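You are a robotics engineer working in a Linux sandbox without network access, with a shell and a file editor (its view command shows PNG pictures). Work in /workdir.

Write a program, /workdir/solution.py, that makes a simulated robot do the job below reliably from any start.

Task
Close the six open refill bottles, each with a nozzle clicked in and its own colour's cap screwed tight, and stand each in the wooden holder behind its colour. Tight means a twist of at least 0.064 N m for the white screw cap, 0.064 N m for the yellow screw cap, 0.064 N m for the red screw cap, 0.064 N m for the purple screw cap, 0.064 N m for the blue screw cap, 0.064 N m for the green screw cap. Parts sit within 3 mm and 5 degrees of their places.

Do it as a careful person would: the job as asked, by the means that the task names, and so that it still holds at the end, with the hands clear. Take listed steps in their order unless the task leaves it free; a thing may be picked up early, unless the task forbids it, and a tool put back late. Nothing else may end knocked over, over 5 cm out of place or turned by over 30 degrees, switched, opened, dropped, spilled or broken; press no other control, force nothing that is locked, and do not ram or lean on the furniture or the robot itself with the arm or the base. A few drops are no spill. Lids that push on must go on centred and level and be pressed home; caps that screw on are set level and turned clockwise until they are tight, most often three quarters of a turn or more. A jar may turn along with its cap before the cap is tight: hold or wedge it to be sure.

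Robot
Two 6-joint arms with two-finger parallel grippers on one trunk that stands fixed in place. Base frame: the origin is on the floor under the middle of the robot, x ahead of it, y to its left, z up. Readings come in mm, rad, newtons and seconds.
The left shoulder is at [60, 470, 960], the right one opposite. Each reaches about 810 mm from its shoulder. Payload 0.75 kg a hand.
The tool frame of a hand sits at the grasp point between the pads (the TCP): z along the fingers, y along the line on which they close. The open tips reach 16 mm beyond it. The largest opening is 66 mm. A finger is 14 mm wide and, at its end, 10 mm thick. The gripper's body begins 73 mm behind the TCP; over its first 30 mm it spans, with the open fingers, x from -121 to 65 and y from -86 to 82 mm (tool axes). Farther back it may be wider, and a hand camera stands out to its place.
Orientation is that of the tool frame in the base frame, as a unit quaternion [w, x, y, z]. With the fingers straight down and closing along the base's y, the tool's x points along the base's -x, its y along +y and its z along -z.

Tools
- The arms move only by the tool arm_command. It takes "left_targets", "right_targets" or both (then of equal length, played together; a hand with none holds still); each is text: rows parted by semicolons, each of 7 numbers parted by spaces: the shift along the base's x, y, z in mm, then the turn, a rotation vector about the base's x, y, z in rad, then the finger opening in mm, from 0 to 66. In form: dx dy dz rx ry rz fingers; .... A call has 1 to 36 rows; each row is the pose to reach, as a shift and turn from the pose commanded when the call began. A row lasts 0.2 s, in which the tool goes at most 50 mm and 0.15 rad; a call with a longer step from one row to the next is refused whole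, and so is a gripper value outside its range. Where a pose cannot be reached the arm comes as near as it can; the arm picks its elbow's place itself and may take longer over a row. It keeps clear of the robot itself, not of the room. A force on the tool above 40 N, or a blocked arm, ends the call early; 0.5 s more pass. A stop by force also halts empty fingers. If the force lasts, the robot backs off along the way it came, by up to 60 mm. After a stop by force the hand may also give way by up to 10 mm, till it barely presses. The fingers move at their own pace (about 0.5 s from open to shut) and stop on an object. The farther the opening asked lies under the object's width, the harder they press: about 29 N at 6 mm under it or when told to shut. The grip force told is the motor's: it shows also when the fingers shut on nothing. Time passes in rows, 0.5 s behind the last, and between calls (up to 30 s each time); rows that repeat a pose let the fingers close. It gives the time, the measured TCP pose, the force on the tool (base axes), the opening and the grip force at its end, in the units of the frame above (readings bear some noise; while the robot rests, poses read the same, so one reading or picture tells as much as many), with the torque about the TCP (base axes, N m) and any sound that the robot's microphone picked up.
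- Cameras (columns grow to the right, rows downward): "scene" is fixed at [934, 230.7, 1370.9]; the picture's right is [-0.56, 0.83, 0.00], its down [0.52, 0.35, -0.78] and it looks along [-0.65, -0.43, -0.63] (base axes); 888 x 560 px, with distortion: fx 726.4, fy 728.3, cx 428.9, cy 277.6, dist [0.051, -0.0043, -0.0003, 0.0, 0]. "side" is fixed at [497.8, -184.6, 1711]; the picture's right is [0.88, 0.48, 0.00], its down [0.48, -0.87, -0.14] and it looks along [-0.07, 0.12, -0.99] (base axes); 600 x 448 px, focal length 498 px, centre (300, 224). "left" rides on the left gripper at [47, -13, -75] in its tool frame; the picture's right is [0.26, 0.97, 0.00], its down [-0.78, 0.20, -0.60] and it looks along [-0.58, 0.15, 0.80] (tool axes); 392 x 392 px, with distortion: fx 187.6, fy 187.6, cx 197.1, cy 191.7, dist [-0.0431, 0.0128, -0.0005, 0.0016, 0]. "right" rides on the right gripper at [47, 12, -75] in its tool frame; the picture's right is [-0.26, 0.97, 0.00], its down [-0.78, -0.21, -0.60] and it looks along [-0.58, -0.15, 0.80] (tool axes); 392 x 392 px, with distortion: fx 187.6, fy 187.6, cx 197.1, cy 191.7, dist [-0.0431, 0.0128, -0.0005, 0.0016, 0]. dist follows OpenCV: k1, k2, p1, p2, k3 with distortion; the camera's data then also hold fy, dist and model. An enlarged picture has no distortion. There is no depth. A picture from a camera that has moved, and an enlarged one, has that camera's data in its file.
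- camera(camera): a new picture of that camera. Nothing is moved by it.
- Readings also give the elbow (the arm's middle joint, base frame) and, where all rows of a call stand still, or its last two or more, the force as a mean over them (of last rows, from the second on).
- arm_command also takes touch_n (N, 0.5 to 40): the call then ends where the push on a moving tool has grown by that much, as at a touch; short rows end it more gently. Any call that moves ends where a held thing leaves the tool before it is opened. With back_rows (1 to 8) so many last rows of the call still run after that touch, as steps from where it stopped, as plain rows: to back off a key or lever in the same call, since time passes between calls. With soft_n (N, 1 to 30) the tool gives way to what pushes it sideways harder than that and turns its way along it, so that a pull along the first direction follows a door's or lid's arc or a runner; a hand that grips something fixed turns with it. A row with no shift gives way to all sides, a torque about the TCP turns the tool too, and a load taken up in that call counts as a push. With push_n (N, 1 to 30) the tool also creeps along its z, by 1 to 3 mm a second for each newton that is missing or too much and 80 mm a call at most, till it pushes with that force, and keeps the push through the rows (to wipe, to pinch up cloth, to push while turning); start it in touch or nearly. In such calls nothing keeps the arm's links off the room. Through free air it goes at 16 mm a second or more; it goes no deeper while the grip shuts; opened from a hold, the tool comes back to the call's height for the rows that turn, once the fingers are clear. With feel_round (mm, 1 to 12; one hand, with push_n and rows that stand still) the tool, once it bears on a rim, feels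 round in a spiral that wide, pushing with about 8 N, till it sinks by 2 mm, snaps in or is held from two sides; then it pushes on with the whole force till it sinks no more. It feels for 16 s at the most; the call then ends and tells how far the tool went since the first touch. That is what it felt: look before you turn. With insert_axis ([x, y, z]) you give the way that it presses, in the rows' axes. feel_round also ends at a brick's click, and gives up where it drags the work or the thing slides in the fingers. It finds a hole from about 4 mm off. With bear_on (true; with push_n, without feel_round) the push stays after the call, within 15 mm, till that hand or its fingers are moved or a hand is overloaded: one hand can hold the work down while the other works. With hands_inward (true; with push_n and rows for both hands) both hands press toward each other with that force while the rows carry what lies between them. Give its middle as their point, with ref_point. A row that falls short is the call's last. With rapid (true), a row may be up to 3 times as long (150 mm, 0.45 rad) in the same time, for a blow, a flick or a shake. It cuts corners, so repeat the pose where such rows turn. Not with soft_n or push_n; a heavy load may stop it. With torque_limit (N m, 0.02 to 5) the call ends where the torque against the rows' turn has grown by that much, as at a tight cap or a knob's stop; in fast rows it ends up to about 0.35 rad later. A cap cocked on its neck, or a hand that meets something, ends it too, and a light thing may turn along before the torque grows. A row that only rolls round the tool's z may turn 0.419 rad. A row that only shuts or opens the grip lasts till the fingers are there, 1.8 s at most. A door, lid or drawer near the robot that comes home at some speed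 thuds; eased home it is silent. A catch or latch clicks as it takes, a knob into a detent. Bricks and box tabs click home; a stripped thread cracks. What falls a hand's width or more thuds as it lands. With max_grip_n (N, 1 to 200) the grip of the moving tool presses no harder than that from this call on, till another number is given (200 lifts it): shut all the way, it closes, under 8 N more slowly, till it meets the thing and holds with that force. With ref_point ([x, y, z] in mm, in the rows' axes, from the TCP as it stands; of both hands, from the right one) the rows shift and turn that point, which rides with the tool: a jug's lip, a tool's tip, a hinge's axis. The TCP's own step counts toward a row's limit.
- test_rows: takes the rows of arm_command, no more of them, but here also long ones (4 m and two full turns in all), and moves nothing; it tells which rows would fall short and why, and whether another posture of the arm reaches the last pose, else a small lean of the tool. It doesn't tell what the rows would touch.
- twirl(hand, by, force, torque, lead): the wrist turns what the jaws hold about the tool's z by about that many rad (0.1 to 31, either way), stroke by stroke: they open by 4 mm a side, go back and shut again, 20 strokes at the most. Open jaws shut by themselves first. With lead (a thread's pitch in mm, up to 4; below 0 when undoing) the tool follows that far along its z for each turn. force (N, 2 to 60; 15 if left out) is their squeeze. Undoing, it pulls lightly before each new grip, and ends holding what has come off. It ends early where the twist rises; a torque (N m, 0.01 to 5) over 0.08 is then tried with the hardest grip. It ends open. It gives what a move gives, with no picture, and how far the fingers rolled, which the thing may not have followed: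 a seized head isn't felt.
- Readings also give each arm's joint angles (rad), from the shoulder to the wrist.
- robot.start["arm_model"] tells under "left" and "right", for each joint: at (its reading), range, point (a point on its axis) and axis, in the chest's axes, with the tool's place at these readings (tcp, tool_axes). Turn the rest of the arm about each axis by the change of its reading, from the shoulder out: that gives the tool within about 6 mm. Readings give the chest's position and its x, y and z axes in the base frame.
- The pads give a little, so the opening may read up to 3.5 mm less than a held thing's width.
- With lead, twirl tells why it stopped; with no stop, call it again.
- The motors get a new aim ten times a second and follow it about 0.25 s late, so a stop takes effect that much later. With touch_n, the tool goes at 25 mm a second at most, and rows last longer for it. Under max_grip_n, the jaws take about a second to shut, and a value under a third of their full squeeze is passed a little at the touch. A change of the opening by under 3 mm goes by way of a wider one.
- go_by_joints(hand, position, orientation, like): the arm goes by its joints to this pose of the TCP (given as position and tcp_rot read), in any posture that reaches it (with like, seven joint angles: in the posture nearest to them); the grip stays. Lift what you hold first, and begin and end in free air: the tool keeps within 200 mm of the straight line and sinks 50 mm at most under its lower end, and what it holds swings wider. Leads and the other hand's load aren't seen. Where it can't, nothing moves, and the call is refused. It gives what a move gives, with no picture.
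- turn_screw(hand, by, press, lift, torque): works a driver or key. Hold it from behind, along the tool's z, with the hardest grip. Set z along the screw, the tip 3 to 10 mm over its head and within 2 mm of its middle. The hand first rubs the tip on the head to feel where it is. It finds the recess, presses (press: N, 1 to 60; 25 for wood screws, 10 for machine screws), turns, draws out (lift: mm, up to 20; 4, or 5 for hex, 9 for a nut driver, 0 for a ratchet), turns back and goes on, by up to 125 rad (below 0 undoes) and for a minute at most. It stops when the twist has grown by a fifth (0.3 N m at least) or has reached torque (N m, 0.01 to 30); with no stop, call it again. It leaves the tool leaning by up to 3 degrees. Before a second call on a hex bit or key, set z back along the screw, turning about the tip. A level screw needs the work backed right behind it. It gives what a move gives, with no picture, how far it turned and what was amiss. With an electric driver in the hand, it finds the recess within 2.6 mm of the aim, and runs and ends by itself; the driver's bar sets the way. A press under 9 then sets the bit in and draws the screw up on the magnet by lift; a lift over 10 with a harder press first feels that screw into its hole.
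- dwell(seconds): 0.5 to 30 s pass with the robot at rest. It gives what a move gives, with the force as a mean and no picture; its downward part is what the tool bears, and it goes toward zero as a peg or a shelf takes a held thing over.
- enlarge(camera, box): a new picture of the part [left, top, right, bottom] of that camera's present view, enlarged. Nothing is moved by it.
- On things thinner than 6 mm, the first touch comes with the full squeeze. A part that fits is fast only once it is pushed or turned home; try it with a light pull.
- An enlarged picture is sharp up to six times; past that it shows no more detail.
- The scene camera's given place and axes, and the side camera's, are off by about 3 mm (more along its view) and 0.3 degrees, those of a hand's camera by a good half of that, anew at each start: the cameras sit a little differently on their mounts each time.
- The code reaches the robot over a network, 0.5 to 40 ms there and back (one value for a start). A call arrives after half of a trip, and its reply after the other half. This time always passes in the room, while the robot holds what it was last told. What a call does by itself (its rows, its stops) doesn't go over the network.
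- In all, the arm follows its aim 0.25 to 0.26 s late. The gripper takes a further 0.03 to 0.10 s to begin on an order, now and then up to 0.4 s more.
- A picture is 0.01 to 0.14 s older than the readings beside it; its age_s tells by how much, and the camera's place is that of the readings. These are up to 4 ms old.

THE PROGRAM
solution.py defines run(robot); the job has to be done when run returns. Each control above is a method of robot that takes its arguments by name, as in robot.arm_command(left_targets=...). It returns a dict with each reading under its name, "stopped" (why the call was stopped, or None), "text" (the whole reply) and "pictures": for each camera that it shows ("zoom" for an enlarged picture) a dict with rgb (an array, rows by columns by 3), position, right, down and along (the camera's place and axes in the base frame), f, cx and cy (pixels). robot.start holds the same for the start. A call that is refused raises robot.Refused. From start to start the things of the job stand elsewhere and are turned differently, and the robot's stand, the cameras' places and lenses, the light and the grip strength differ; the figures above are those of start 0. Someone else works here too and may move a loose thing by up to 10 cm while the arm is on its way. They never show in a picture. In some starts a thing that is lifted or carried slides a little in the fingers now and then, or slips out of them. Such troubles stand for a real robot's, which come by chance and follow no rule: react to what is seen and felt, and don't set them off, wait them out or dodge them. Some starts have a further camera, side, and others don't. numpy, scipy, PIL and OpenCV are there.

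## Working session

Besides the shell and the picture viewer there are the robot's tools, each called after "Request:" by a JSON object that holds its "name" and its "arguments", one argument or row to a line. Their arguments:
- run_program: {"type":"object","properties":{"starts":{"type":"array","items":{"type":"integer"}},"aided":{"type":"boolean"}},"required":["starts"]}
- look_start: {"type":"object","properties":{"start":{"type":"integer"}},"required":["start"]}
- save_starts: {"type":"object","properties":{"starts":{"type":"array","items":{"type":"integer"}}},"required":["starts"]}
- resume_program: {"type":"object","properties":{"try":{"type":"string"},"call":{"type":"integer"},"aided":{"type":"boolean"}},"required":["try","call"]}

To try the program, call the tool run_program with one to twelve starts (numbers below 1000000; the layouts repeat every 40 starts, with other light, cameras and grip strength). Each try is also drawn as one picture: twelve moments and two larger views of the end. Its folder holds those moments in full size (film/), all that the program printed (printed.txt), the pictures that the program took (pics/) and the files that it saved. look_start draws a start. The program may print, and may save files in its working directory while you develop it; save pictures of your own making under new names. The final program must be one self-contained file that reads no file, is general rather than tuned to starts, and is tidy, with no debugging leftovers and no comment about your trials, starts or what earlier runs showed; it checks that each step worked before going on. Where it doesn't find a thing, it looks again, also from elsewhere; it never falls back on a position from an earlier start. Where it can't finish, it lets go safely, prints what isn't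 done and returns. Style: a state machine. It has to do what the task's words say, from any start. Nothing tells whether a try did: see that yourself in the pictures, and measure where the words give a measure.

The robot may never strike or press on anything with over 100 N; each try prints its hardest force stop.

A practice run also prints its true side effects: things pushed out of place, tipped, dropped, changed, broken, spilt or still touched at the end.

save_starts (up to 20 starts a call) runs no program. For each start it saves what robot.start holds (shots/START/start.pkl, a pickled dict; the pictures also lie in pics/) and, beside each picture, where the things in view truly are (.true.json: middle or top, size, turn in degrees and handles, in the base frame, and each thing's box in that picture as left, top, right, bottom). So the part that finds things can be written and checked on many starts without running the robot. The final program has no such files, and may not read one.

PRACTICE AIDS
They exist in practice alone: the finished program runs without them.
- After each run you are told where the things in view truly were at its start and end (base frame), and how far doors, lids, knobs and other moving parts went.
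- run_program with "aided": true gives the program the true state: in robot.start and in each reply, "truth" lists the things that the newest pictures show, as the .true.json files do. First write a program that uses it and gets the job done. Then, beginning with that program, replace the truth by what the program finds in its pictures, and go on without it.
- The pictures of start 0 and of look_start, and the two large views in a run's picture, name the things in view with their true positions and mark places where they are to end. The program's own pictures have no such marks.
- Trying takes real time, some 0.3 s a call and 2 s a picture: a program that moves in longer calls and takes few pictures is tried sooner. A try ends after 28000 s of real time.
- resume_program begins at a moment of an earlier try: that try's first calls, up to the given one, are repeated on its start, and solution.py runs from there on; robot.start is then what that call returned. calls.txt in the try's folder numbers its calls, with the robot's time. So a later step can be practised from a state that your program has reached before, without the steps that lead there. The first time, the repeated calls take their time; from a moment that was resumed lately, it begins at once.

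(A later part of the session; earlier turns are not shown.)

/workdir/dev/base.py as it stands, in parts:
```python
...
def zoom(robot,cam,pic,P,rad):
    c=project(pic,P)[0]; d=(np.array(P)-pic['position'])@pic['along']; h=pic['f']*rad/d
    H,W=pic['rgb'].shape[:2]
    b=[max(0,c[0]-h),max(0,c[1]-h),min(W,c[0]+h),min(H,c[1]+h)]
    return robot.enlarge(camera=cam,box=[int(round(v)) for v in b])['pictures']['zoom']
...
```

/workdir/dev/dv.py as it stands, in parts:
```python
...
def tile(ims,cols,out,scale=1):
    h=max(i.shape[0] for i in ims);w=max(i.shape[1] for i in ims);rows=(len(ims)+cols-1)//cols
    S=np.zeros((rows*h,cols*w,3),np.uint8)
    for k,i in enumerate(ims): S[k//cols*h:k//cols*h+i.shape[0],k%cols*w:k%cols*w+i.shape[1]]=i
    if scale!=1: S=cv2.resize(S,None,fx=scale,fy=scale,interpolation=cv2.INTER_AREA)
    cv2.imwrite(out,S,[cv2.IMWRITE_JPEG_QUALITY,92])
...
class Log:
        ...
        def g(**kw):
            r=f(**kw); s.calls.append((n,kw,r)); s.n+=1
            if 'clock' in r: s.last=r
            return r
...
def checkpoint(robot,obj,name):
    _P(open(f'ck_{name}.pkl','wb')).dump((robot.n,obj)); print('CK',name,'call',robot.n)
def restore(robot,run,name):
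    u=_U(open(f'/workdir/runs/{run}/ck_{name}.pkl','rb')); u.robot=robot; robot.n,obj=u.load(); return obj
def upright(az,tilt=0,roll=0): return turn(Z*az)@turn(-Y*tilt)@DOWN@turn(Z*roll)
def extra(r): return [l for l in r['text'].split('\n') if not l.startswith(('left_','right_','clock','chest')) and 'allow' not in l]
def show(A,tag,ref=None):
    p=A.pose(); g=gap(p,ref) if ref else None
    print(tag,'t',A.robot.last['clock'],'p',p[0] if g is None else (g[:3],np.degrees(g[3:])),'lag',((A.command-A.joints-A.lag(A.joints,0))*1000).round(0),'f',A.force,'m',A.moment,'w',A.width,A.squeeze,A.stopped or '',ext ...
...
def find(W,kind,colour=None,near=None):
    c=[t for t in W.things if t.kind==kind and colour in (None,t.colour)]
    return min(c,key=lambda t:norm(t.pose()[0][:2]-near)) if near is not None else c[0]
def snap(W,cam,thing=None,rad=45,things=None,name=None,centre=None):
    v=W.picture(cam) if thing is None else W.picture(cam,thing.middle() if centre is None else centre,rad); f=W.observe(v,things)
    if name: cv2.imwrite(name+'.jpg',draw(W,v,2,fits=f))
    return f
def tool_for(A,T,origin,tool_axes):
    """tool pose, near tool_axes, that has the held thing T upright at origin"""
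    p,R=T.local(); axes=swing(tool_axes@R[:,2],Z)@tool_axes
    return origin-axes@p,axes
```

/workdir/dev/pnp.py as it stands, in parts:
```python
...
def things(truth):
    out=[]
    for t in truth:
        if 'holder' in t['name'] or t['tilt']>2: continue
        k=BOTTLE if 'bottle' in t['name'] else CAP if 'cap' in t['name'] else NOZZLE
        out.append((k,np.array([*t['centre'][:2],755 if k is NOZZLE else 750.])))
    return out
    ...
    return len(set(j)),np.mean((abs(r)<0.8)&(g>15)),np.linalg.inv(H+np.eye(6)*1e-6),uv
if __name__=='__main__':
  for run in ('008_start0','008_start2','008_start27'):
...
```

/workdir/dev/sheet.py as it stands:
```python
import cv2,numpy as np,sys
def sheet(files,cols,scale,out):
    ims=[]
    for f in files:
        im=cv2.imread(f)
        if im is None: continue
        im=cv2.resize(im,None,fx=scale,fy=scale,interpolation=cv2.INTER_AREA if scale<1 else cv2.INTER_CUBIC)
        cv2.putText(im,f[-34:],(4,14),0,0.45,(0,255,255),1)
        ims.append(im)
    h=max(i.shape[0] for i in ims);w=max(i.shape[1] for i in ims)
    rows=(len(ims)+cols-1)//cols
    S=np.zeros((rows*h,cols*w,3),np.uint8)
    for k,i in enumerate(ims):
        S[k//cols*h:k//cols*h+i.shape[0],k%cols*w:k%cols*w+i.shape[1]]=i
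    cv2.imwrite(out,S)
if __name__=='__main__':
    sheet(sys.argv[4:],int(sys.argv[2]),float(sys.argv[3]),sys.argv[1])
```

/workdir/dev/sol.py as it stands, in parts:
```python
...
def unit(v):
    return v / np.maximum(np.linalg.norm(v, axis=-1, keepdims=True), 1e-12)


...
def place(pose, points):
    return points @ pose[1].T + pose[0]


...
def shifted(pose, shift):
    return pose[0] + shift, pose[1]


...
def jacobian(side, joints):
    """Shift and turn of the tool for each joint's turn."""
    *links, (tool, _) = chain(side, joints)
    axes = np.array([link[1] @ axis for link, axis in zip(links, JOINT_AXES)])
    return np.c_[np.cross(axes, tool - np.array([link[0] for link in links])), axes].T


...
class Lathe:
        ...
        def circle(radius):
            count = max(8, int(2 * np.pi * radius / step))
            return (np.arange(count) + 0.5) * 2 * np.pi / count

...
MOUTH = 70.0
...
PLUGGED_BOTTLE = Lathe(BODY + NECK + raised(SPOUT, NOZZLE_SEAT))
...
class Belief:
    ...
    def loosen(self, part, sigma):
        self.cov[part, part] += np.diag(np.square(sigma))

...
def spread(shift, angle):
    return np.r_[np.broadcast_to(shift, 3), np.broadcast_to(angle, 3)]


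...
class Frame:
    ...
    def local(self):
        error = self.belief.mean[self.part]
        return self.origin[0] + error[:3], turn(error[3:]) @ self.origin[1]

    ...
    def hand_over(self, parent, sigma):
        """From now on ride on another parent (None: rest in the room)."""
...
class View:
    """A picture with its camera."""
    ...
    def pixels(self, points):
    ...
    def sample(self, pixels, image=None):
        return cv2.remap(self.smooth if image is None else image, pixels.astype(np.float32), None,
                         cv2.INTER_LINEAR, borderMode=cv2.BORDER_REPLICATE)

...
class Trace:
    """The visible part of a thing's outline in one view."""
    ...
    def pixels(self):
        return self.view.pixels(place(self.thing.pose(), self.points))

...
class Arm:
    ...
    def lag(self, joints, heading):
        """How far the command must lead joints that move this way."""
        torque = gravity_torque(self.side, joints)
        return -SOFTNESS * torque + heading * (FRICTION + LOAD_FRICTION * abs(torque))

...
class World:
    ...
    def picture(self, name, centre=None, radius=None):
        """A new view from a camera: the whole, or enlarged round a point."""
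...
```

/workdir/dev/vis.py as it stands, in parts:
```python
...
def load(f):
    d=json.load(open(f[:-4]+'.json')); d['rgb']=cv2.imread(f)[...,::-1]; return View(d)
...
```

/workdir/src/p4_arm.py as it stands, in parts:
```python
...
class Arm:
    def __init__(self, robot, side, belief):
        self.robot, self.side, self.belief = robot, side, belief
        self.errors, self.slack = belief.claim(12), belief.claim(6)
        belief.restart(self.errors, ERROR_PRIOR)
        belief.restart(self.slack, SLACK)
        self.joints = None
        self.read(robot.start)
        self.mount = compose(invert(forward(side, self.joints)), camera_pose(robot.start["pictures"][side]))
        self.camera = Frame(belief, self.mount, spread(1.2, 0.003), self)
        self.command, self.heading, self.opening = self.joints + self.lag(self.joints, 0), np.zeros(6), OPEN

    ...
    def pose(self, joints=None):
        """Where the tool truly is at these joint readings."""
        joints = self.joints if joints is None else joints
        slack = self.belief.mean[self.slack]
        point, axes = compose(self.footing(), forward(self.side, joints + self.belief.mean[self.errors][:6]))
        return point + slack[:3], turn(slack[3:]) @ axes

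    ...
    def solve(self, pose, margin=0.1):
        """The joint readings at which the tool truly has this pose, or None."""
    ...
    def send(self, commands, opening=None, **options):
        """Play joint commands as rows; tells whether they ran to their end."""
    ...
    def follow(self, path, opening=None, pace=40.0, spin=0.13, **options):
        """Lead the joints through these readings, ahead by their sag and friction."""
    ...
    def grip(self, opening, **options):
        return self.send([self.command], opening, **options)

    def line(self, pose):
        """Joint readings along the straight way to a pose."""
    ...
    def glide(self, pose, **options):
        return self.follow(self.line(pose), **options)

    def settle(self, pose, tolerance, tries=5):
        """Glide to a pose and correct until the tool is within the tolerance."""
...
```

Request:
{"name": "resume_program", "arguments": {
  "try": "009_start0",
  "call": 36,
  "aided": true
}}

```text
start 0: the program ran to its end; ended at 54 s after 32 calls; force stops 0; side effects: rb red nozzle is still touched; picture: runs/011_start0/film.png
truly, at the start (base frame, mm): wooden bottle holder middle [582.0, -60.0, 762.0], turned -92.0 degrees; white refill bottle middle [497.0, -163.0, 785.0], turned -93.0 degrees; yellow refill bottle middle [502.0, 71.0, 785.0], turned -84.0 degrees; red refill bottle middle [476.0, -318.0, 785.0], turned 101.0 degrees; purple refill bottle middle [496.0, -60.0, 785.0], turned -61.0 degrees; blue refill bottle middle [498.0, -242.0, 785.0], turned -79.0 degrees; green refill bottle middle [513.0, -115.0, 785.0], turned -66.0 degrees; dropper nozzle middle [553.0, -274.0, 770.0], turned -90.0 degrees; white screw cap middle [409.0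, -42.0, 770.0], turned -102.0 degrees; dropper nozzle middle [553.0, -308.0, 770.0], turned -90.0 degrees; yellow screw cap middle [451.0, -249.0, 770.0], turned -81.0 degrees; dropper nozzle middle [553.0, -342.0, 770.0], turned -90.0 degrees; red screw cap middle [497.0, 5.0, 770.0], turned -166.0 degrees; dropper nozzle middle [587.0, -274.0, 770.0], turned -90.0 degrees; purple screw cap middle [401.0, -325.0, 770.0], turned -96.0 degrees; dropper nozzle middle [587.0, -308.0, 770.0], turned -90.0 degrees
truly, at the end (base frame, mm): wooden bottle holder middle [582.0, -60.0, 762.0], turned -92.0 degrees; white refill bottle middle [497.0, -163.0, 785.0], turned -93.0 degrees; yellow refill bottle middle [502.0, 71.0, 785.0], turned -84.0 degrees; red refill bottle middle [480.0, -317.0, 786.0], turned 101.0 degrees; purple refill bottle middle [496.0, -60.0, 785.0], turned -61.0 degrees; blue refill bottle middle [498.0, -242.0, 785.0], turned -79.0 degrees; green refill bottle middle [513.0, -115.0, 785.0], turned -66.0 degrees; dropper nozzle middle [552.0, -275.0, 770.0], turned -90.0 degrees; white screw cap middle [409.0, -42.0, 770.0], turned -102.0 degrees; dropper nozzle middle [552.0, -309.0, 770.0], turned -91.0 degrees; yellow screw cap middle [451.0, -249.0, 770.0], turned -81.0 degrees; dropper nozzle middle [484.0, -316.0, 828.0], turned -90.0 degrees; red screw cap middle [497.0, 5.0, 770.0], turned -166.0 degrees; dropper nozzle middle [586.0, -275.0, 770.0], turned -90.0 degrees; purple screw cap middle [401.0, -325.0, 770.0], turned -96.0 degrees; dropper nozzle middle [586.0, -309.0, 770.0], turned -91.0 degrees
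3 t 43.7 p (array([0.12, 0.89, 0.98]), array([-0.13,  0.16,  0.1 ])) lag [-5. 11.  8.  3. -7. -8.] f [-0.4  0.2  1.4] m [0.   0.09 0.  ] w 10.7 29.2  
3 t 44.5 p (array([-0.17, -0.62, -2.01]), array([-0.09,  0.07,  0.21])) lag [ -4. -19.   6.   4.  -4.  -4.] f [ 2.5  1.3 -0.9] m [ 0.02  0.   -0.05] w 10.7 28.6  
3 t 45.2 p (array([ 0.04, -0.58,  0.42]), array([ 0.06, -0.07, -0.05])) lag [  1. -17.  -3.   3.   3.   2.] f [ 1.5  0.7 -1.1] m [-0.04  0.03  0.01] w 10.7 29.1  
3 t 45.9 p (array([-0.49, -0.1 ,  0.76]), array([-0.23, -0.07, -0.13])) lag [-1. 13. -5.  4.  2. -4.] f [-1.6  0.3  0.3] m [ 0.03 -0.04  0.02] w 10.7 29.8  
3 t 45.9 p (array([-0.59,  0.32,  0.57]), array([-0.25,  0.07, -0.11])) lag [-3. 13. -5.  4.  2. -5.] f [-1.6  0.3  0.3] m [ 0.03 -0.04  0.02] w 10.7 29.8  
CK above call 48
0 t 47.3 p (array([-0.66,  0.28,  1.55]), array([-0.29,  0.23, -0.15])) lag [-2. 12. -2.  4. -3. -6.] f [-1.7 -0.2  1.9] m [ 0.    0.05 -0.02] w 10.7 29.3  
1 t 48.1 p (array([0.09, 0.6 , 0.6 ]), array([-0.21,  0.03, -0.16])) lag [-3. 15. -0.  4. -4. -6.] f [-1.5 -0.4  1.1] m [0.   0.08 0.02] w 10.7 28.9  
2 t 48.9 p (array([ 1.27,  1.06, -0.46]), array([-0.14, -0.22, -0.16])) lag [-3. 16.  3.  4. -4. -6.] f [-1.6 -0.8  4.4] m [0.  0.1 0. ] w 10.7 29.0  
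3 t 49.7 p (array([ 1.13,  0.78, -1.79]), array([-0.21, -0.13, -0.15])) lag [-3. 17.  5.  5. -9. -7.] f [-3.  -2.1  7.9] m [ 0.    0.08 -0.01] w 10.7 29.2  
4 t 50.5 p (array([ 1.99,  1.21, -2.58]), array([-0.13, -0.31, -0.16])) lag [ -3.  19.   8.   4. -11.  -7.] f [-2.2 -0.7  8.6] m [0.   0.13 0.  ] w 10.7 29.3  
5 t 51.3 p (array([ 2.79,  1.41, -5.48]), array([-0.12, -0.38, -0.16])) lag [ -3.  17.  11.   5. -10.  -7.] f [-1.8 -0.6  7.2] m [-0.02  0.11  0.03] w 10.7 28.8  ['heard: snap']
6 t 52.0 p (array([ 4.14,  2.02, -6.28]), array([-0.  , -0.75, -0.15])) lag [-3. 20. 13.  5. -8. -7.] f [-1.7  0.3 11.3] m [-0.05  0.17 -0.01] w 10.7 28.8  
7 t 52.8 p (array([ 5.02,  1.95, -6.25]), array([ 0.12, -1.04, -0.2 ])) lag [-2. 24. 14.  4. -8. -7.] f [-0.7 -1.2 14.4] m [-0.04  0.2   0.03] w 10.7 28.6  
8 t 53.6 p (array([ 6.16,  2.17, -6.37]), array([ 0.2 , -1.32, -0.21])) lag [-2. 28. 17.  4. -9. -7.] f [-2.  -0.1 15.9] m [-0.07  0.21  0.02] w 10.7 29.1  
9 t 54.4 p (array([ 6.9 ,  1.71, -6.59]), array([ 0.25, -1.48, -0.31])) lag [ -0.  32.  19.   5. -12.  -7.] f [-2.2 -1.6 17.7] m [-0.06  0.19  0.04] w 10.7 28.8  
CK pushed call 68
```

```bash
cd /workdir/runs/011_start0; cut -c1-220 printed.txt; python3 ../../dev/sheet.py ../../view/a.jpg 3 0.62 a.jpg b.jpg d.jpg; python3 - <<'EOF'
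import sys; sys.path.insert(0,'/workdir/dev')
from dv import *; import glob
F=sorted(glob.glob('pics/*zoom.png'))[-11:]
tile([cv2.imread(f)[:,290:600] for f in F],6,'../../view/b.jpg',0.75)
EOF
```

```text
3 t 43.7 p (array([0.12, 0.89, 0.98]), array([-0.13,  0.16,  0.1 ])) lag [-5. 11.  8.  3. -7. -8.] f [-0.4  0.2  1.4] m [0.   0.09 0.  ] w 10.7 29.2  
3 t 44.5 p (array([-0.17, -0.62, -2.01]), array([-0.09,  0.07,  0.21])) lag [ -4. -19.   6.   4.  -4.  -4.] f [ 2.5  1.3 -0.9] m [ 0.02  0.   -0.05] w 10.7 28.6  
3 t 45.2 p (array([ 0.04, -0.58,  0.42]), array([ 0.06, -0.07, -0.05])) lag [  1. -17.  -3.   3.   3.   2.] f [ 1.5  0.7 -1.1] m [-0.04  0.03  0.01] w 10.7 29.1  
3 t 45.9 p (array([-0.49, -0.1 ,  0.76]), array([-0.23, -0.07, -0.13])) lag [-1. 13. -5.  4.  2. -4.] f [-1.6  0.3  0.3] m [ 0.03 -0.04  0.02] w 10.7 29.8  
3 t 45.9 p (array([-0.59,  0.32,  0.57]), array([-0.25,  0.07, -0.11])) lag [-3. 13. -5.  4.  2. -5.] f [-1.6  0.3  0.3] m [ 0.03 -0.04  0.02] w 10.7 29.8  
CK above call 48
0 t 47.3 p (array([-0.66,  0.28,  1.55]), array([-0.29,  0.23, -0.15])) lag [-2. 12. -2.  4. -3. -6.] f [-1.7 -0.2  1.9] m [ 0.    0.05 -0.02] w 10.7 29.3  
1 t 48.1 p (array([0.09, 0.6 , 0.6 ]), array([-0.21,  0.03, -0.16])) lag [-3. 15. -0.  4. -4. -6.] f [-1.5 -0.4  1.1] m [0.   0.08 0.02] w 10.7 28.9  
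2 t 48.9 p (array([ 1.27,  1.06, -0.46]), array([-0.14, -0.22, -0.16])) lag [-3. 16.  3.  4. -4. -6.] f [-1.6 -0.8  4.4] m [0.  0.1 0. ] w 10.7 29.0  
3 t 49.7 p (array([ 1.13,  0.78, -1.79]), array([-0.21, -0.13, -0.15])) lag [-3. 17.  5.  5. -9. -7.] f [-3.  -2.1  7.9] m [ 0.    0.08 -0.01] w 10.7 29.2  
4 t 50.5 p (array([ 1.99,  1.21, -2.58]), array([-0.13, -0.31, -0.16])) lag [ -3.  19.   8.   4. -11.  -7.] f [-2.2 -0.7  8.6] m [0.   0.13 0.  ] w 10.7 29.3  
5 t 51.3 p (array([ 2.79,  1.41, -5.48]), array([-0.12, -0.38, -0.16])) lag [ -3.  17.  11.   5. -10.  -7.] f [-1.8 -0.6  7.2] m [-0.02  0.11  0.03] w 10.7 28.8  ['heard: snap']
6 t 52.0 p (array([ 4.14,  2.02, -6.28]), array([-0.  , -0.75, -0.15])) lag [-3. 20. 13.  5. -8. -7.] f [-1.7  0.3 11.3] m [-0.05  0.17 -0.01] w 10.7 28.8  
7 t 52.8 p (array([ 5.02,  1.95, -6.25]), array([ 0.12, -1.04, -0.2 ])) lag [-2. 24. 14.  4. -8. -7.] f [-0.7 -1.2 14.4] m [-0.04  0.2   0.03] w 10.7 28.6  
8 t 53.6 p (array([ 6.16,  2.17, -6.37]), array([ 0.2 , -1.32, -0.21])) lag [-2. 28. 17.  4. -9. -7.] f [-2.  -0.1 15.9] m [-0.07  0.21  0.02] w 10.7 29.1  
9 t 54.4 p (array([ 6.9 ,  1.71, -6.59]), array([ 0.25, -1.48, -0.31])) lag [ -0.  32.  19.   5. -12.  -7.] f [-2.2 -1.6 17.7] m [-0.06  0.19  0.04] w 10.7 28.8  
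CK pushed call 68
```

View /workdir/view/a.jpg

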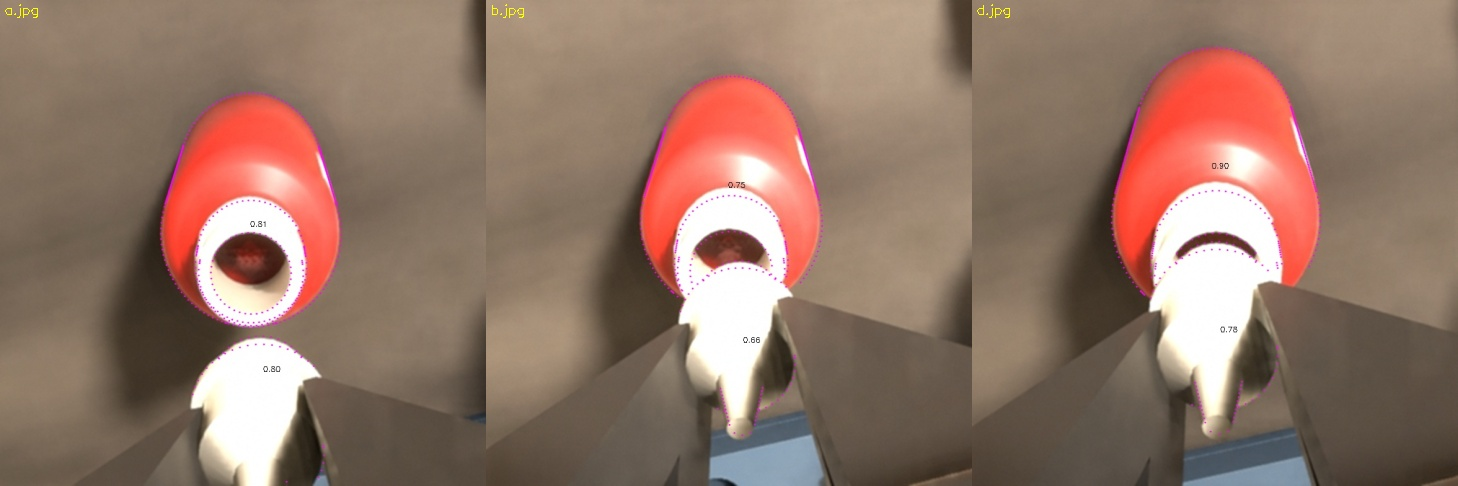

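View /workdir/view/b.jpg

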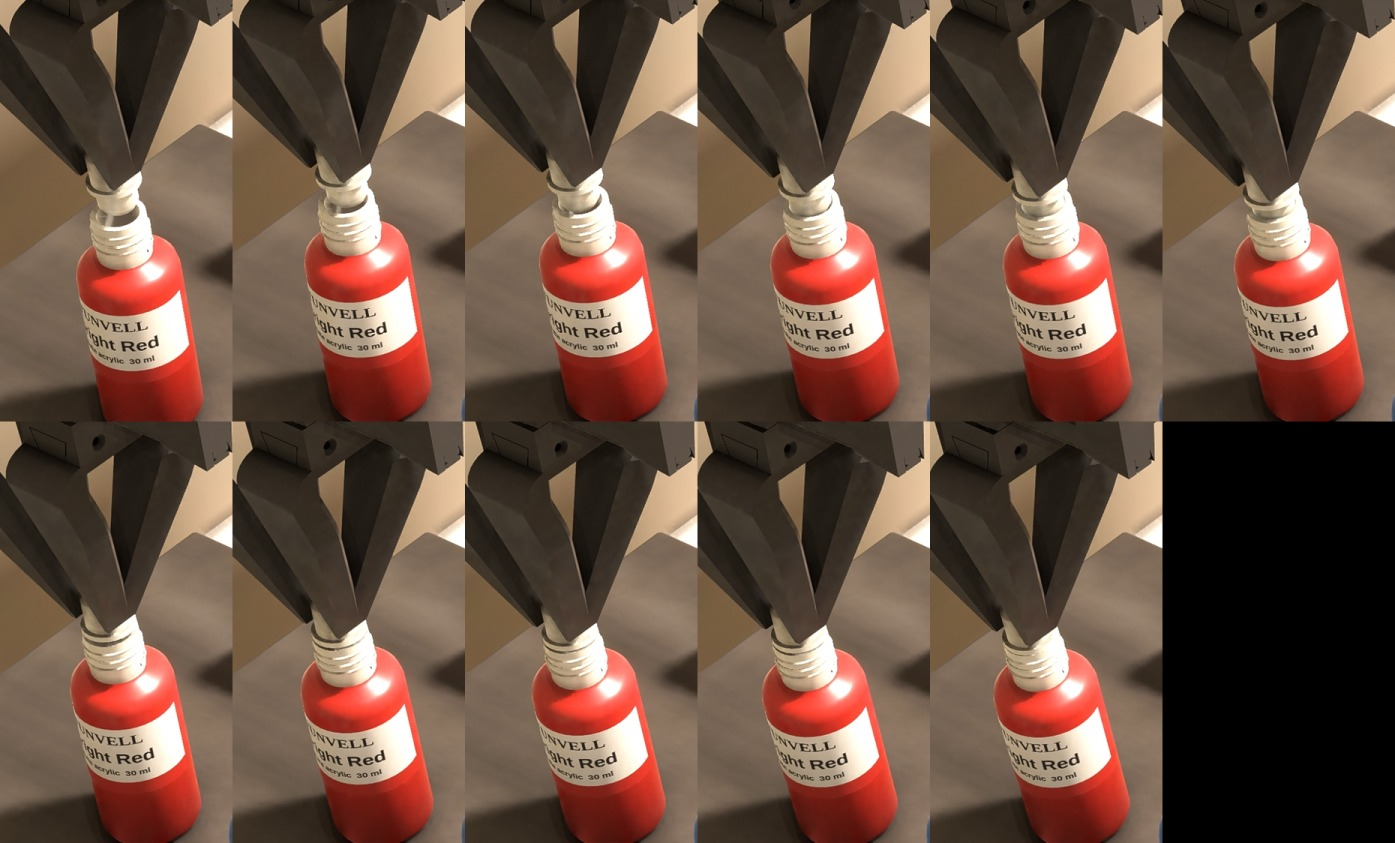

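```bash
cd /workdir; cat > solution.py <<'EOF'
import sys; sys.path.insert(0,'/workdir/dev')
from dv import *
@harness
def run(robot):
    W=restore(robot,'011_start0','pushed'); A=W.arms['right']
    N=[t for t in W.things if t.parent][0]; B=find(W,'bottle','red'); R=upright(0)
    T=tool_for(A,N,B.pose()[0]+Z*(MOUTH-6.5),R); q=A.solve(T); A.send([q+A.lag(q,0)]); A.heading*=0; show(A,'relax',T)
    A.grip(24); show(A,'open',T); A.glide(shifted(T,Z*60)); W.things.remove(N); B.shape=PLUGGED_BOTTLE
    W.belief.loosen(B.part,spread([1,1,0],0))
    snap(W,'right',B,35,name='a',centre=B.pose()[0]+Z*60); snap(W,'scene',B,55,name='b',centre=B.pose()[0]+Z*48)
    C=find(W,'cap','purple'); at=lambda z:(C.pose()[0]+Z*z,R)
    A.follow([A.solve(at(130))],opening=44); snap(W,'right'); A.glide(at(60)); snap(W,'right',C,35,name='c'); 
    A.glide(at(30)); A.settle(at(20),0.6); show(A,'grasp',at(20)); snap(W,'right',C,30,name='d')
    checkpoint(robot,W,'pregrasp')
    A.grip(0); show(A,'shut',at(20)); C.hand_over(A,spread(1,0.02)); snap(W,'right',C,30,name='e')
    A.glide(shifted(A.pose(),Z*130)); snap(W,'right',C,30,name='f'); snap(W,'scene',C,35,name='g'); print(C.local())
    at=lambda z:tool_for(A,C,B.pose()[0]+Z*z,R)
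    A.follow([A.solve(at(125))]); snap(W,'right'); snap(W,'right',B,45,name='h',centre=B.pose()[0]+Z*80)
    A.glide(at(100)); A.settle(at(90),0.8); show(A,'90',at(90)); A.settle(at(76),0.8); show(A,'76',at(76));snap(W,'right',B,45,name='i',centre=B.pose()[0]+Z*80)
    snap(W,'scene',B,55,name='j',centre=B.pose()[0]+Z*55)
    checkpoint(robot,W,'capabove')
    for z in (72,69,66,63,60,57):
        A.glide(at(z)); show(A,z,at(0)); W.picture('scene',B.pose()[0]+Z*55,55)
        if A.force[2]>5: break
    checkpoint(robot,W,'capon')
EOF
```

```text
(no output)
```

Request:
{"name": "resume_program", "arguments": {
  "try": "011_start0",
  "call": 68,
  "aided": true
}}

```text
start 0: the program ran to its end; ended at 78 s after 37 calls; force stops 0; side effects: rb purple cap is still touched; picture: runs/012_start0/film.png
truly, at the start (base frame, mm): wooden bottle holder middle [582.0, -60.0, 762.0], turned -92.0 degrees; white refill bottle middle [497.0, -163.0, 785.0], turned -93.0 degrees; yellow refill bottle middle [502.0, 71.0, 785.0], turned -84.0 degrees; red refill bottle middle [476.0, -318.0, 785.0], turned 101.0 degrees; purple refill bottle middle [496.0, -60.0, 785.0], turned -61.0 degrees; blue refill bottle middle [498.0, -242.0, 785.0], turned -79.0 degrees; green refill bottle middle [513.0, -115.0, 785.0], turned -66.0 degrees; dropper nozzle middle [553.0, -274.0, 770.0], turned -90.0 degrees; white screw cap middle [409.0, -42.0, 770.0], turned -102.0 degrees; dropper nozzle middle [553.0, -308.0, 770.0], turned -90.0 degrees; yellow screw cap middle [451.0, -249.0, 770.0], turned -81.0 degrees; dropper nozzle middle [553.0, -342.0, 770.0], turned -90.0 degrees; red screw cap middle [497.0, 5.0, 770.0], turned -166.0 degrees;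 dropper nozzle middle [587.0, -274.0, 770.0], turned -90.0 degrees; purple screw cap middle [401.0, -325.0, 770.0], turned -96.0 degrees; dropper nozzle middle [587.0, -308.0, 770.0], turned -90.0 degrees
truly, at the end (base frame, mm): wooden bottle holder middle [582.0, -60.0, 762.0], turned -92.0 degrees; white refill bottle middle [497.0, -163.0, 785.0], turned -93.0 degrees; yellow refill bottle middle [502.0, 71.0, 785.0], turned -84.0 degrees; red refill bottle middle [478.0, -317.0, 785.0], turned 101.0 degrees; purple refill bottle middle [496.0, -60.0, 785.0], turned -61.0 degrees; blue refill bottle middle [498.0, -242.0, 785.0], turned -79.0 degrees; green refill bottle middle [513.0, -115.0, 785.0], turned -66.0 degrees; dropper nozzle middle [552.0, -275.0, 770.0], turned -90.0 degrees; white screw cap middle [409.0, -42.0, 770.0], turned -102.0 degrees; dropper nozzle middle [552.0, -309.0, 770.0], turned -91.0 degrees; yellow screw cap middle [451.0, -249.0, 770.0], turned -81.0 degrees; red screw cap middle [497.0, 5.0, 770.0], turned -166.0 degrees; dropper nozzle middle [586.0, -275.0, 770.0], turned -90.0 degrees; purple screw cap middle [478.0, -317.0, 840.0], turned -97.0 degrees; dropper nozzle middle [586.0, -309.0, 770.0], turned -91.0 degrees; blue screw cap middle [440.0, -103.0, 770.0], turned -60.0 degrees
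relax t 55.1 p (array([ 2.99,  0.79, -0.74]), array([ 0.06, -0.29, -0.16])) lag [ 0. -7. 10.  1.  2. -3.] f [2.2 1.1 0.5] m [ 0.08 -0.09 -0.04] w 10.7 29.3  
open t 56.1 p (array([ 1.69,  0.56, -0.64]), array([-0.05,  0.07, -0.14])) lag [-0. -7. 10.  0. -5. -3.] f [ 2.3  1.  -0.2] m [-0.01 -0.07 -0.05] w 23.6 0.2  
grasp t 62.0 p (array([-0.38,  0.2 ,  0.04]), array([ 0.27,  0.24, -0.1 ])) lag [ -6.   7.  14.   0. -12.  -4.] f [0.7 0.8 0.9] m [-0.03  0.05  0.03] w 44.0 0.2  
CK pregrasp call 80
shut t 63.7 p (array([-0.21,  0.25, -0.72]), array([ 0.46,  0.09, -0.1 ])) lag [-4.  6. 12. -3. -6. -1.] f [1.6 0.5 4.9] m [-0.03  0.09  0.01] w 24.6 29.6  
(array([-0.78, -1.09, 20.05]), array([[-1.  ,  0.  , -0.01],
       [ 0.  ,  1.  , -0.  ],
       [ 0.01, -0.  , -1.  ]]))
90 t 70.8 p (array([ 0.54,  0.28, -0.59]), array([ 0.14,  0.02, -0.1 ])) lag [ -3. -17.   0.   3.  -0.  -8.] f [ 4.5  1.3 -1.2] m [-0.04  0.06 -0.01] w 24.6 29.5  
76 t 74.5 p (array([0.39, 0.29, 1.3 ]), array([ 0.06, -0.15, -0.08])) lag [ 1. 13.  2. -1.  2.  1.] f [-0.2  0.7  0.7] m [-0.03  0.07 -0.01] w 24.6 28.6  
CK capabove call 99
72 t 76.3 p (array([ 0.27,  0.61, 72.51]), array([ 0.04, -0.09,  0.08])) lag [-5. 13.  4. -1.  2. -4.] f [0.2 0.6 0.9] m [-0.04  0.05 -0.01] w 24.6 28.8  
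69 t 77.0 p (array([-0.3 ,  0.24, 69.56]), array([-0.08,  0.21,  0.07])) lag [-5. 13.  7. -1. -5. -3.] f [-1.   0.1  4.4] m [-0.04  0.01  0.  ] w 24.5 28.6  
66 t 77.8 p (array([ 2.42, -0.06, 69.46]), array([-0.07, -0.54, -0.19])) lag [-5. 17. 13.  4. -7. -4.] f [ 0.4 -0.2  7.4] m [ 0.03  0.05 -0.02] w 24.5 29.7  
CK capon call 105
```

```bash
cd /workdir/runs/012_start0; python3 ../../dev/sheet.py ../../view/a.jpg 4 0.5 a.jpg c.jpg d.jpg e.jpg f.jpg h.jpg i.jpg; python3 - <<'EOF'
import sys; sys.path.insert(0,'/workdir/dev')
from dv import *; import glob
F=sorted(glob.glob('pics/*zoom.png'))[-2:]
tile([cv2.imread(f)[:,600:1200] for f in 'b.jpg g.jpg j.jpg'.split()]+[cv2.resize(cv2.imread(F[-1])[:,300:600],None,fx=2,fy=2)],4,'../../view/b.jpg',0.65)
EOF
```

```text
(no output)
```

View /workdir/view/a.jpg

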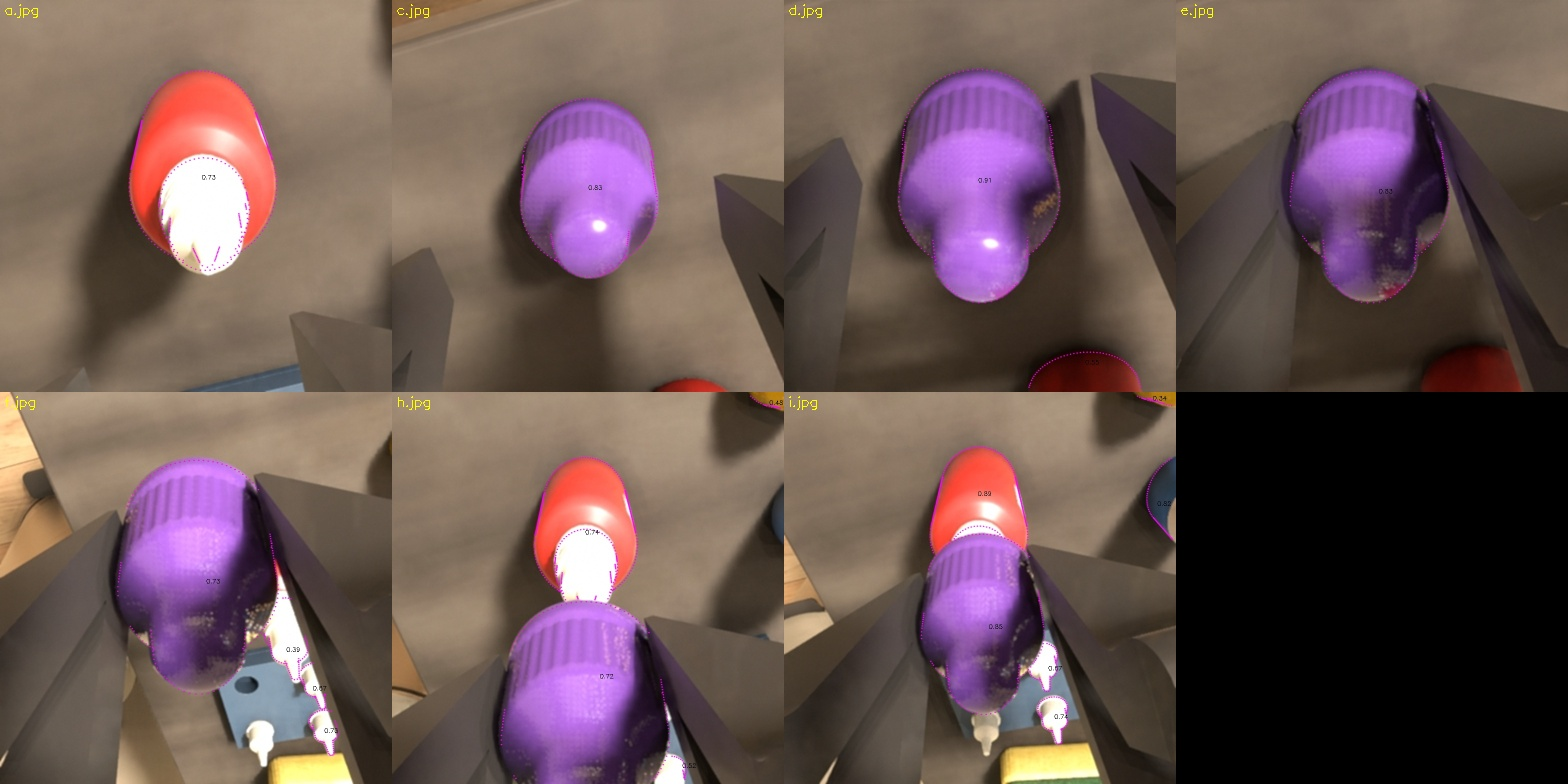

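View /workdir/view/b.jpg

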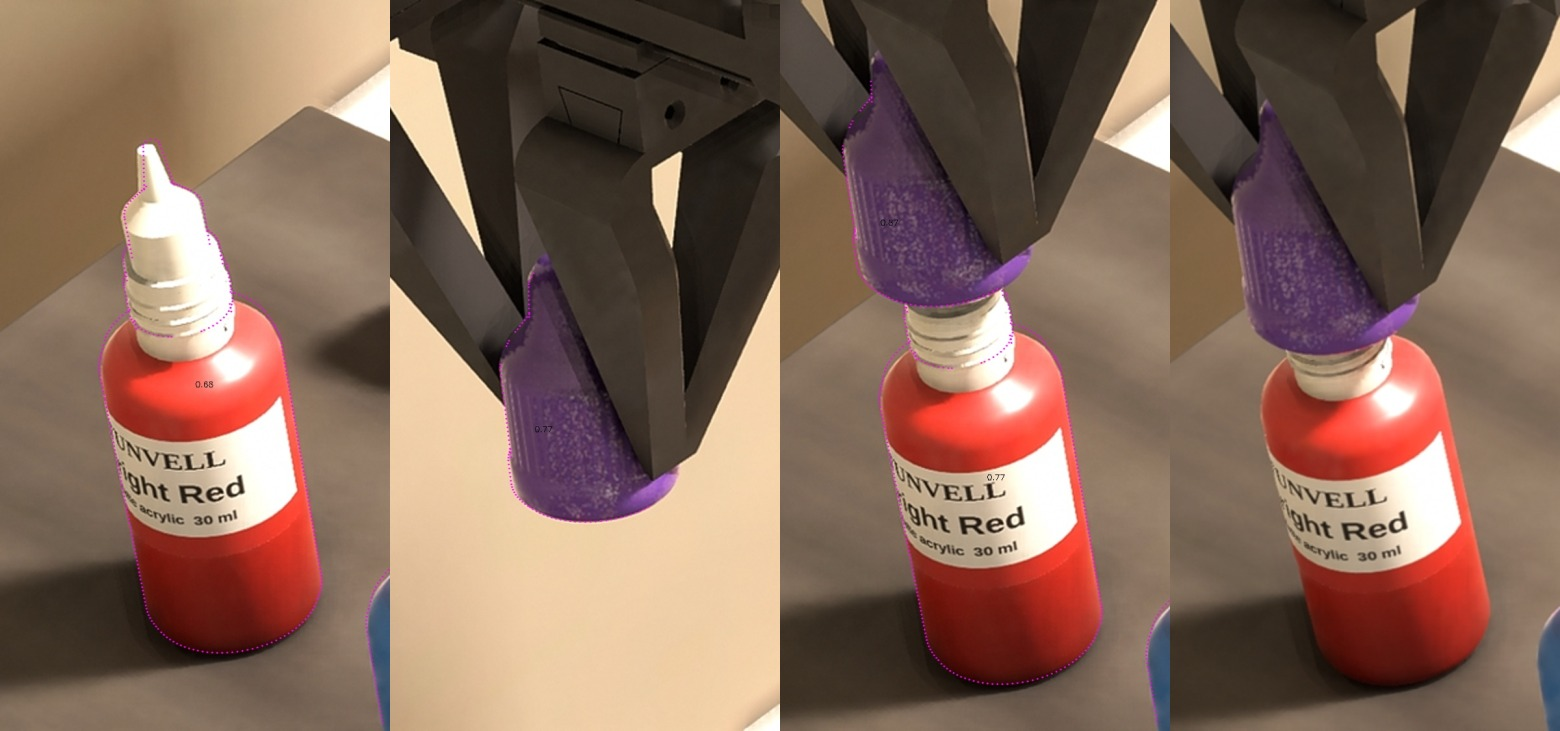

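```bash
cd /workdir; cat >> dev/dv.py <<'EOF'
COMP=np.array([3.0,2.6,3.8,20,8,0])*1e-3
def hybrid(A,C,centre,force,droll,rows=1,dz=0,gain=0.6):
    J=jacobian(A.side,A.joints); p,R=C.pose(); e=(centre-p)*[1,1,0]*gain
    tilt=np.cross(R[:,2],Z)*0.3
    d=np.linalg.solve(J,np.r_[e+Z*dz,tilt])+COMP*(J[:3].T@(Z*-(force-A.force[2])*0.8))/1000
    d[5]=droll
    return A.send([A.command+d*(i+1)/rows for i in range(rows)])
EOF
cat > solution.py <<'EOF'
import sys; sys.path.insert(0,'/workdir/dev')
from dv import *
@harness
def run(robot):
    W=restore(robot,'012_start0','capon'); A=W.arms['right']
    C=[t for t in W.things if t.parent][0]; B=find(W,'bottle','red'); c=B.pose()[0]
    def rep(tag): print(tag,'q5 %.2f'%A.joints[5],'lag5 %.1f'%((A.command-A.joints)[5]*1000),'cap',C.pose()[0]-c,'f',A.force,'m',A.moment,A.width,A.stopped or '',extra(robot.last) or '')
    hybrid(A,C,c,4,0);rep('')
    while A.joints[5]>-2.6: hybrid(A,C,c,3,-0.4);rep('back')
    W.picture('scene',c+Z*55,55)
    checkpoint(robot,W,'back')
    while A.joints[5]<2.6:
        hybrid(A,C,c,8,0.4);rep('on'); W.picture('scene',c+Z*55,55)
    checkpoint(robot,W,'stroke')
EOF
```

```text
(no output)
```

Request:
{"name": "resume_program", "arguments": {
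  "try": "012_start0",
  "call": 105,
  "aided": true
}}

```text
start 0: the program crashed; ended at 85 s after 11 calls; force stops 0; side effects: rb purple cap is still touched; picture: runs/013_start0/film.png
truly, at the start (base frame, mm): wooden bottle holder middle [582.0, -60.0, 762.0], turned -92.0 degrees; white refill bottle middle [497.0, -163.0, 785.0], turned -93.0 degrees; yellow refill bottle middle [502.0, 71.0, 785.0], turned -84.0 degrees; red refill bottle middle [476.0, -318.0, 785.0], turned 101.0 degrees; purple refill bottle middle [496.0, -60.0, 785.0], turned -61.0 degrees; blue refill bottle middle [498.0, -242.0, 785.0], turned -79.0 degrees; green refill bottle middle [513.0, -115.0, 785.0], turned -66.0 degrees; dropper nozzle middle [553.0, -274.0, 770.0], turned -90.0 degrees; white screw cap middle [409.0, -42.0, 770.0], turned -102.0 degrees; dropper nozzle middle [553.0, -308.0, 770.0], turned -90.0 degrees; yellow screw cap middle [451.0, -249.0, 770.0], turned -81.0 degrees; dropper nozzle middle [553.0, -342.0, 770.0], turned -90.0 degrees; red screw cap middle [497.0, 5.0, 770.0], turned -166.0 degrees; dropper nozzle middle [587.0, -274.0, 770.0], turned -90.0 degrees; purple screw cap middle [401.0, -325.0, 770.0], turned -96.0 degrees; dropper nozzle middle [587.0, -308.0, 770.0], turned -90.0 degrees
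truly, at the end (base frame, mm): wooden bottle holder middle [582.0, -60.0, 762.0], turned -92.0 degrees; white refill bottle middle [497.0, -163.0, 785.0], turned -93.0 degrees; yellow refill bottle middle [502.0, 71.0, 785.0], turned -84.0 degrees; red refill bottle middle [474.0, -318.0, 785.0], turned 108.0 degrees; purple refill bottle middle [496.0, -60.0, 785.0], turned -61.0 degrees; blue refill bottle middle [498.0, -242.0, 785.0], turned -79.0 degrees; green refill bottle middle [513.0, -115.0, 785.0], turned -66.0 degrees; dropper nozzle middle [552.0, -275.0, 770.0], turned -90.0 degrees; white screw cap middle [409.0, -42.0, 770.0], turned -102.0 degrees; dropper nozzle middle [552.0, -309.0, 770.0], turned -91.0 degrees; yellow screw cap middle [451.0, -249.0, 770.0], turned -81.0 degrees; red screw cap middle [497.0, 5.0, 770.0], turned -166.0 degrees; dropper nozzle middle [586.0, -275.0, 770.0], turned -90.0 degrees; purple screw cap middle [475.0, -319.0, 826.0], turned 85.0 degrees; dropper nozzle middle [586.0, -309.0, 770.0], turned -91.0 degrees; blue screw cap middle [440.0, -103.0, 770.0], turned -60.0 degrees
 q5 0.36 lag5 3.0 cap [ 0.44 -0.96 64.9 ] f [0.9 1.3 0.5] m [-0.04 -0.01  0.06] 24.3  
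back q5 -0.03 lag5 -8.3 cap [ 0.8  -0.87 64.69] f [-0.1  0.1  0.9] m [ 0.03 -0.05  0.04] 24.3  
back q5 -0.43 lag5 -10.3 cap [-1.77 -0.94 61.22] f [-0.3  0.   0.7] m [ 0.01 -0.03  0.01] 24.3  
back q5 -0.82 lag5 -14.8 cap [-1.38  0.39 61.09] f [ 0.3 -1.1  1.5] m [-0.01  0.06  0.  ] 24.3  
back q5 -1.23 lag5 -10.4 cap [-1.91  0.87 59.26] f [-1.7 -0.5  0.5] m [ 0.03 -0.08  0.06] 24.3  
back q5 -1.63 lag5 -12.3 cap [-2.79  0.29 57.71] f [-0.4 -0.7  0.2] m [-0.05  0.03  0.03] 24.3  
back q5 -2.03 lag5 -5.8 cap [-3.17  0.3  55.54] f [-3.   0.   0.7] m [-0.03 -0.02  0.01] 24.3  
back q5 -2.43 lag5 -10.5 cap [-2.63  0.63 55.52] f [-2.1 -0.6  1.7] m [ 0.02  0.03 -0.04] 24.3  
back q5 -2.83 lag5 -8.7 cap [-2.66  0.74 55.39] f [-3.1 -1.   3.3] m [ 0.   -0.07 -0.01] 24.3  
CK back call 115
Traceback (most recent call last):
  File "/workdir/dev/dv.py", line 62, in run
    try: main(robot)
         ~~~~^^^^^^^
  File "solution.py", line 13, in run
    hybrid(A,C,c,8,0.4);rep('on'); W.picture('scene',c+Z*55,55)
    ~~~~~~^^^^^^^^^^^^^
  File "/workdir/dev/dv.py", line 82, in hybrid
    return A.send([A.command+d*(i+1)/rows for i in range(rows)])
           ~~~~~~^^^^^^^^^^^^^^^^^^^^^^^^^^^^^^^^^^^^^^^^^^^^^^^
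  File "/workdir/dev/sol.py", line 591, in send
    reply = self.robot.arm_command(**{self.side + "_targets": rows}, **options)
  File "/workdir/dev/dv.py", line 33, in g
    r=f(**kw); s.calls.append((n,kw,r)); s.n+=1
Refused: row 1 steps farther than a row can; nothing moved
```

```bash
cd /workdir/runs/013_start0; head -12 printed.txt; python3 - <<'EOF'
import sys; sys.path.insert(0,'/workdir/dev')
from dv import *; import glob
F=sorted(glob.glob('pics/*zoom.png'))
tile([cv2.imread(f)[:,330:570] for f in F],8,'../../view/b.jpg',0.75)
EOF
```

```text
 q5 0.36 lag5 3.0 cap [ 0.44 -0.96 64.9 ] f [0.9 1.3 0.5] m [-0.04 -0.01  0.06] 24.3  
back q5 -0.03 lag5 -8.3 cap [ 0.8  -0.87 64.69] f [-0.1  0.1  0.9] m [ 0.03 -0.05  0.04] 24.3  
back q5 -0.43 lag5 -10.3 cap [-1.77 -0.94 61.22] f [-0.3  0.   0.7] m [ 0.01 -0.03  0.01] 24.3  
back q5 -0.82 lag5 -14.8 cap [-1.38  0.39 61.09] f [ 0.3 -1.1  1.5] m [-0.01  0.06  0.  ] 24.3  
back q5 -1.23 lag5 -10.4 cap [-1.91  0.87 59.26] f [-1.7 -0.5  0.5] m [ 0.03 -0.08  0.06] 24.3  
back q5 -1.63 lag5 -12.3 cap [-2.79  0.29 57.71] f [-0.4 -0.7  0.2] m [-0.05  0.03  0.03] 24.3  
back q5 -2.03 lag5 -5.8 cap [-3.17  0.3  55.54] f [-3.   0.   0.7] m [-0.03 -0.02  0.01] 24.3  
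back q5 -2.43 lag5 -10.5 cap [-2.63  0.63 55.52] f [-2.1 -0.6  1.7] m [ 0.02  0.03 -0.04] 24.3  
back q5 -2.83 lag5 -8.7 cap [-2.66  0.74 55.39] f [-3.1 -1.   3.3] m [ 0.   -0.07 -0.01] 24.3  
CK back call 115
Traceback (most recent call last):
```

View /workdir/view/b.jpg

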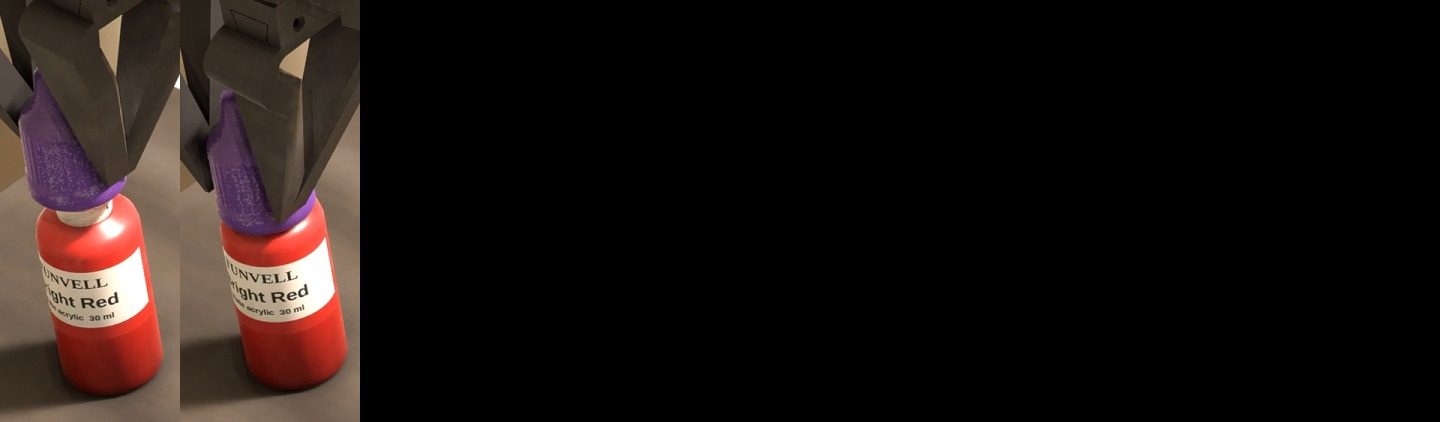

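```bash
cd /workdir/dev; cat > unproj.py <<'EOF'
from dv import *
def rectify(view,thing,z0,z1,r=16,s=14):
    p,R=thing.pose(); a=R[:,2]; u=unit(np.cross(a,view.eye-p))
    rr,zz=np.meshgrid(np.arange(-r,r,1/s),np.arange(z1,z0,-1/s))
    im=view.sample(view.pixels(p+rr[...,None]*u+zz[...,None]*a),view.rgb)[...,::-1].copy()
    for x in range(-r,r+1): cv2.line(im,(int((x+r)*s),0),(int((x+r)*s),6 if x%5 else 16),(255,0,0))
    for z in range(z0,z1): 
        cv2.line(im,(0,int((z1-z)*s)),(6 if z%5 else 16,int((z1-z)*s)),(255,0,0))
        if z%5==0: cv2.putText(im,str(z),(18,int((z1-z)*s)+4),0,0.4,(255,0,0))
    for t in [Trace(view,thing,[])]:
        P=place(thing.pose(),t.points); d=P-view.eye; n=np.cross(u,a); Q=view.eye+d*(((p-view.eye)@n)/(d@n))[:,None]-p
        for q in Q: cv2.circle(im,(int((q@u+r)*s),int((z1-q@a)*s)),1,(255,0,255),-1)
    return im
if __name__=='__main__':
    class R: pass
    C=pickle.load(open('../runs/011_start0/log.pkl','rb')); W=restore(R(),'011_start0','above')
    pic=[c for c in C if c[0]=='enlarge' and c[1]['camera']=='scene'][1][2]['pictures']['zoom']; v=View(pic,W.cameras['scene'])
    N=[t for t in W.things if t.parent][0]; B=find(W,'bottle','red')
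    ims=[rectify(v,B,35,95)]
    C=pickle.load(open('../runs/009_start0/log.pkl','rb')); W=restore(R(),'009_start0','held')
    pic=[c for c in C if c[0]=='enlarge' and c[1]['camera']=='scene'][-1][2]['pictures']['zoom']; v=View(pic,W.cameras['scene'])
    N=[t for t in W.things if t.parent][0]; ims.append(rectify(v,N,-10,25,12,22))
    W=restore(R(),'009_start0','pregrasp');pic=[c for c in C if c[0]=='enlarge' and c[1]['camera']=='scene'][0][2]['pictures']['zoom']; v=View(pic,W.cameras['scene'])
    ims.append(rectify(v,find(W,'nozzle',near=[553,-308]),-2,36,12,22))
    tile(ims,3,'../view/a.jpg')
EOF
python3 unproj.py
```

```text
(no output)
```

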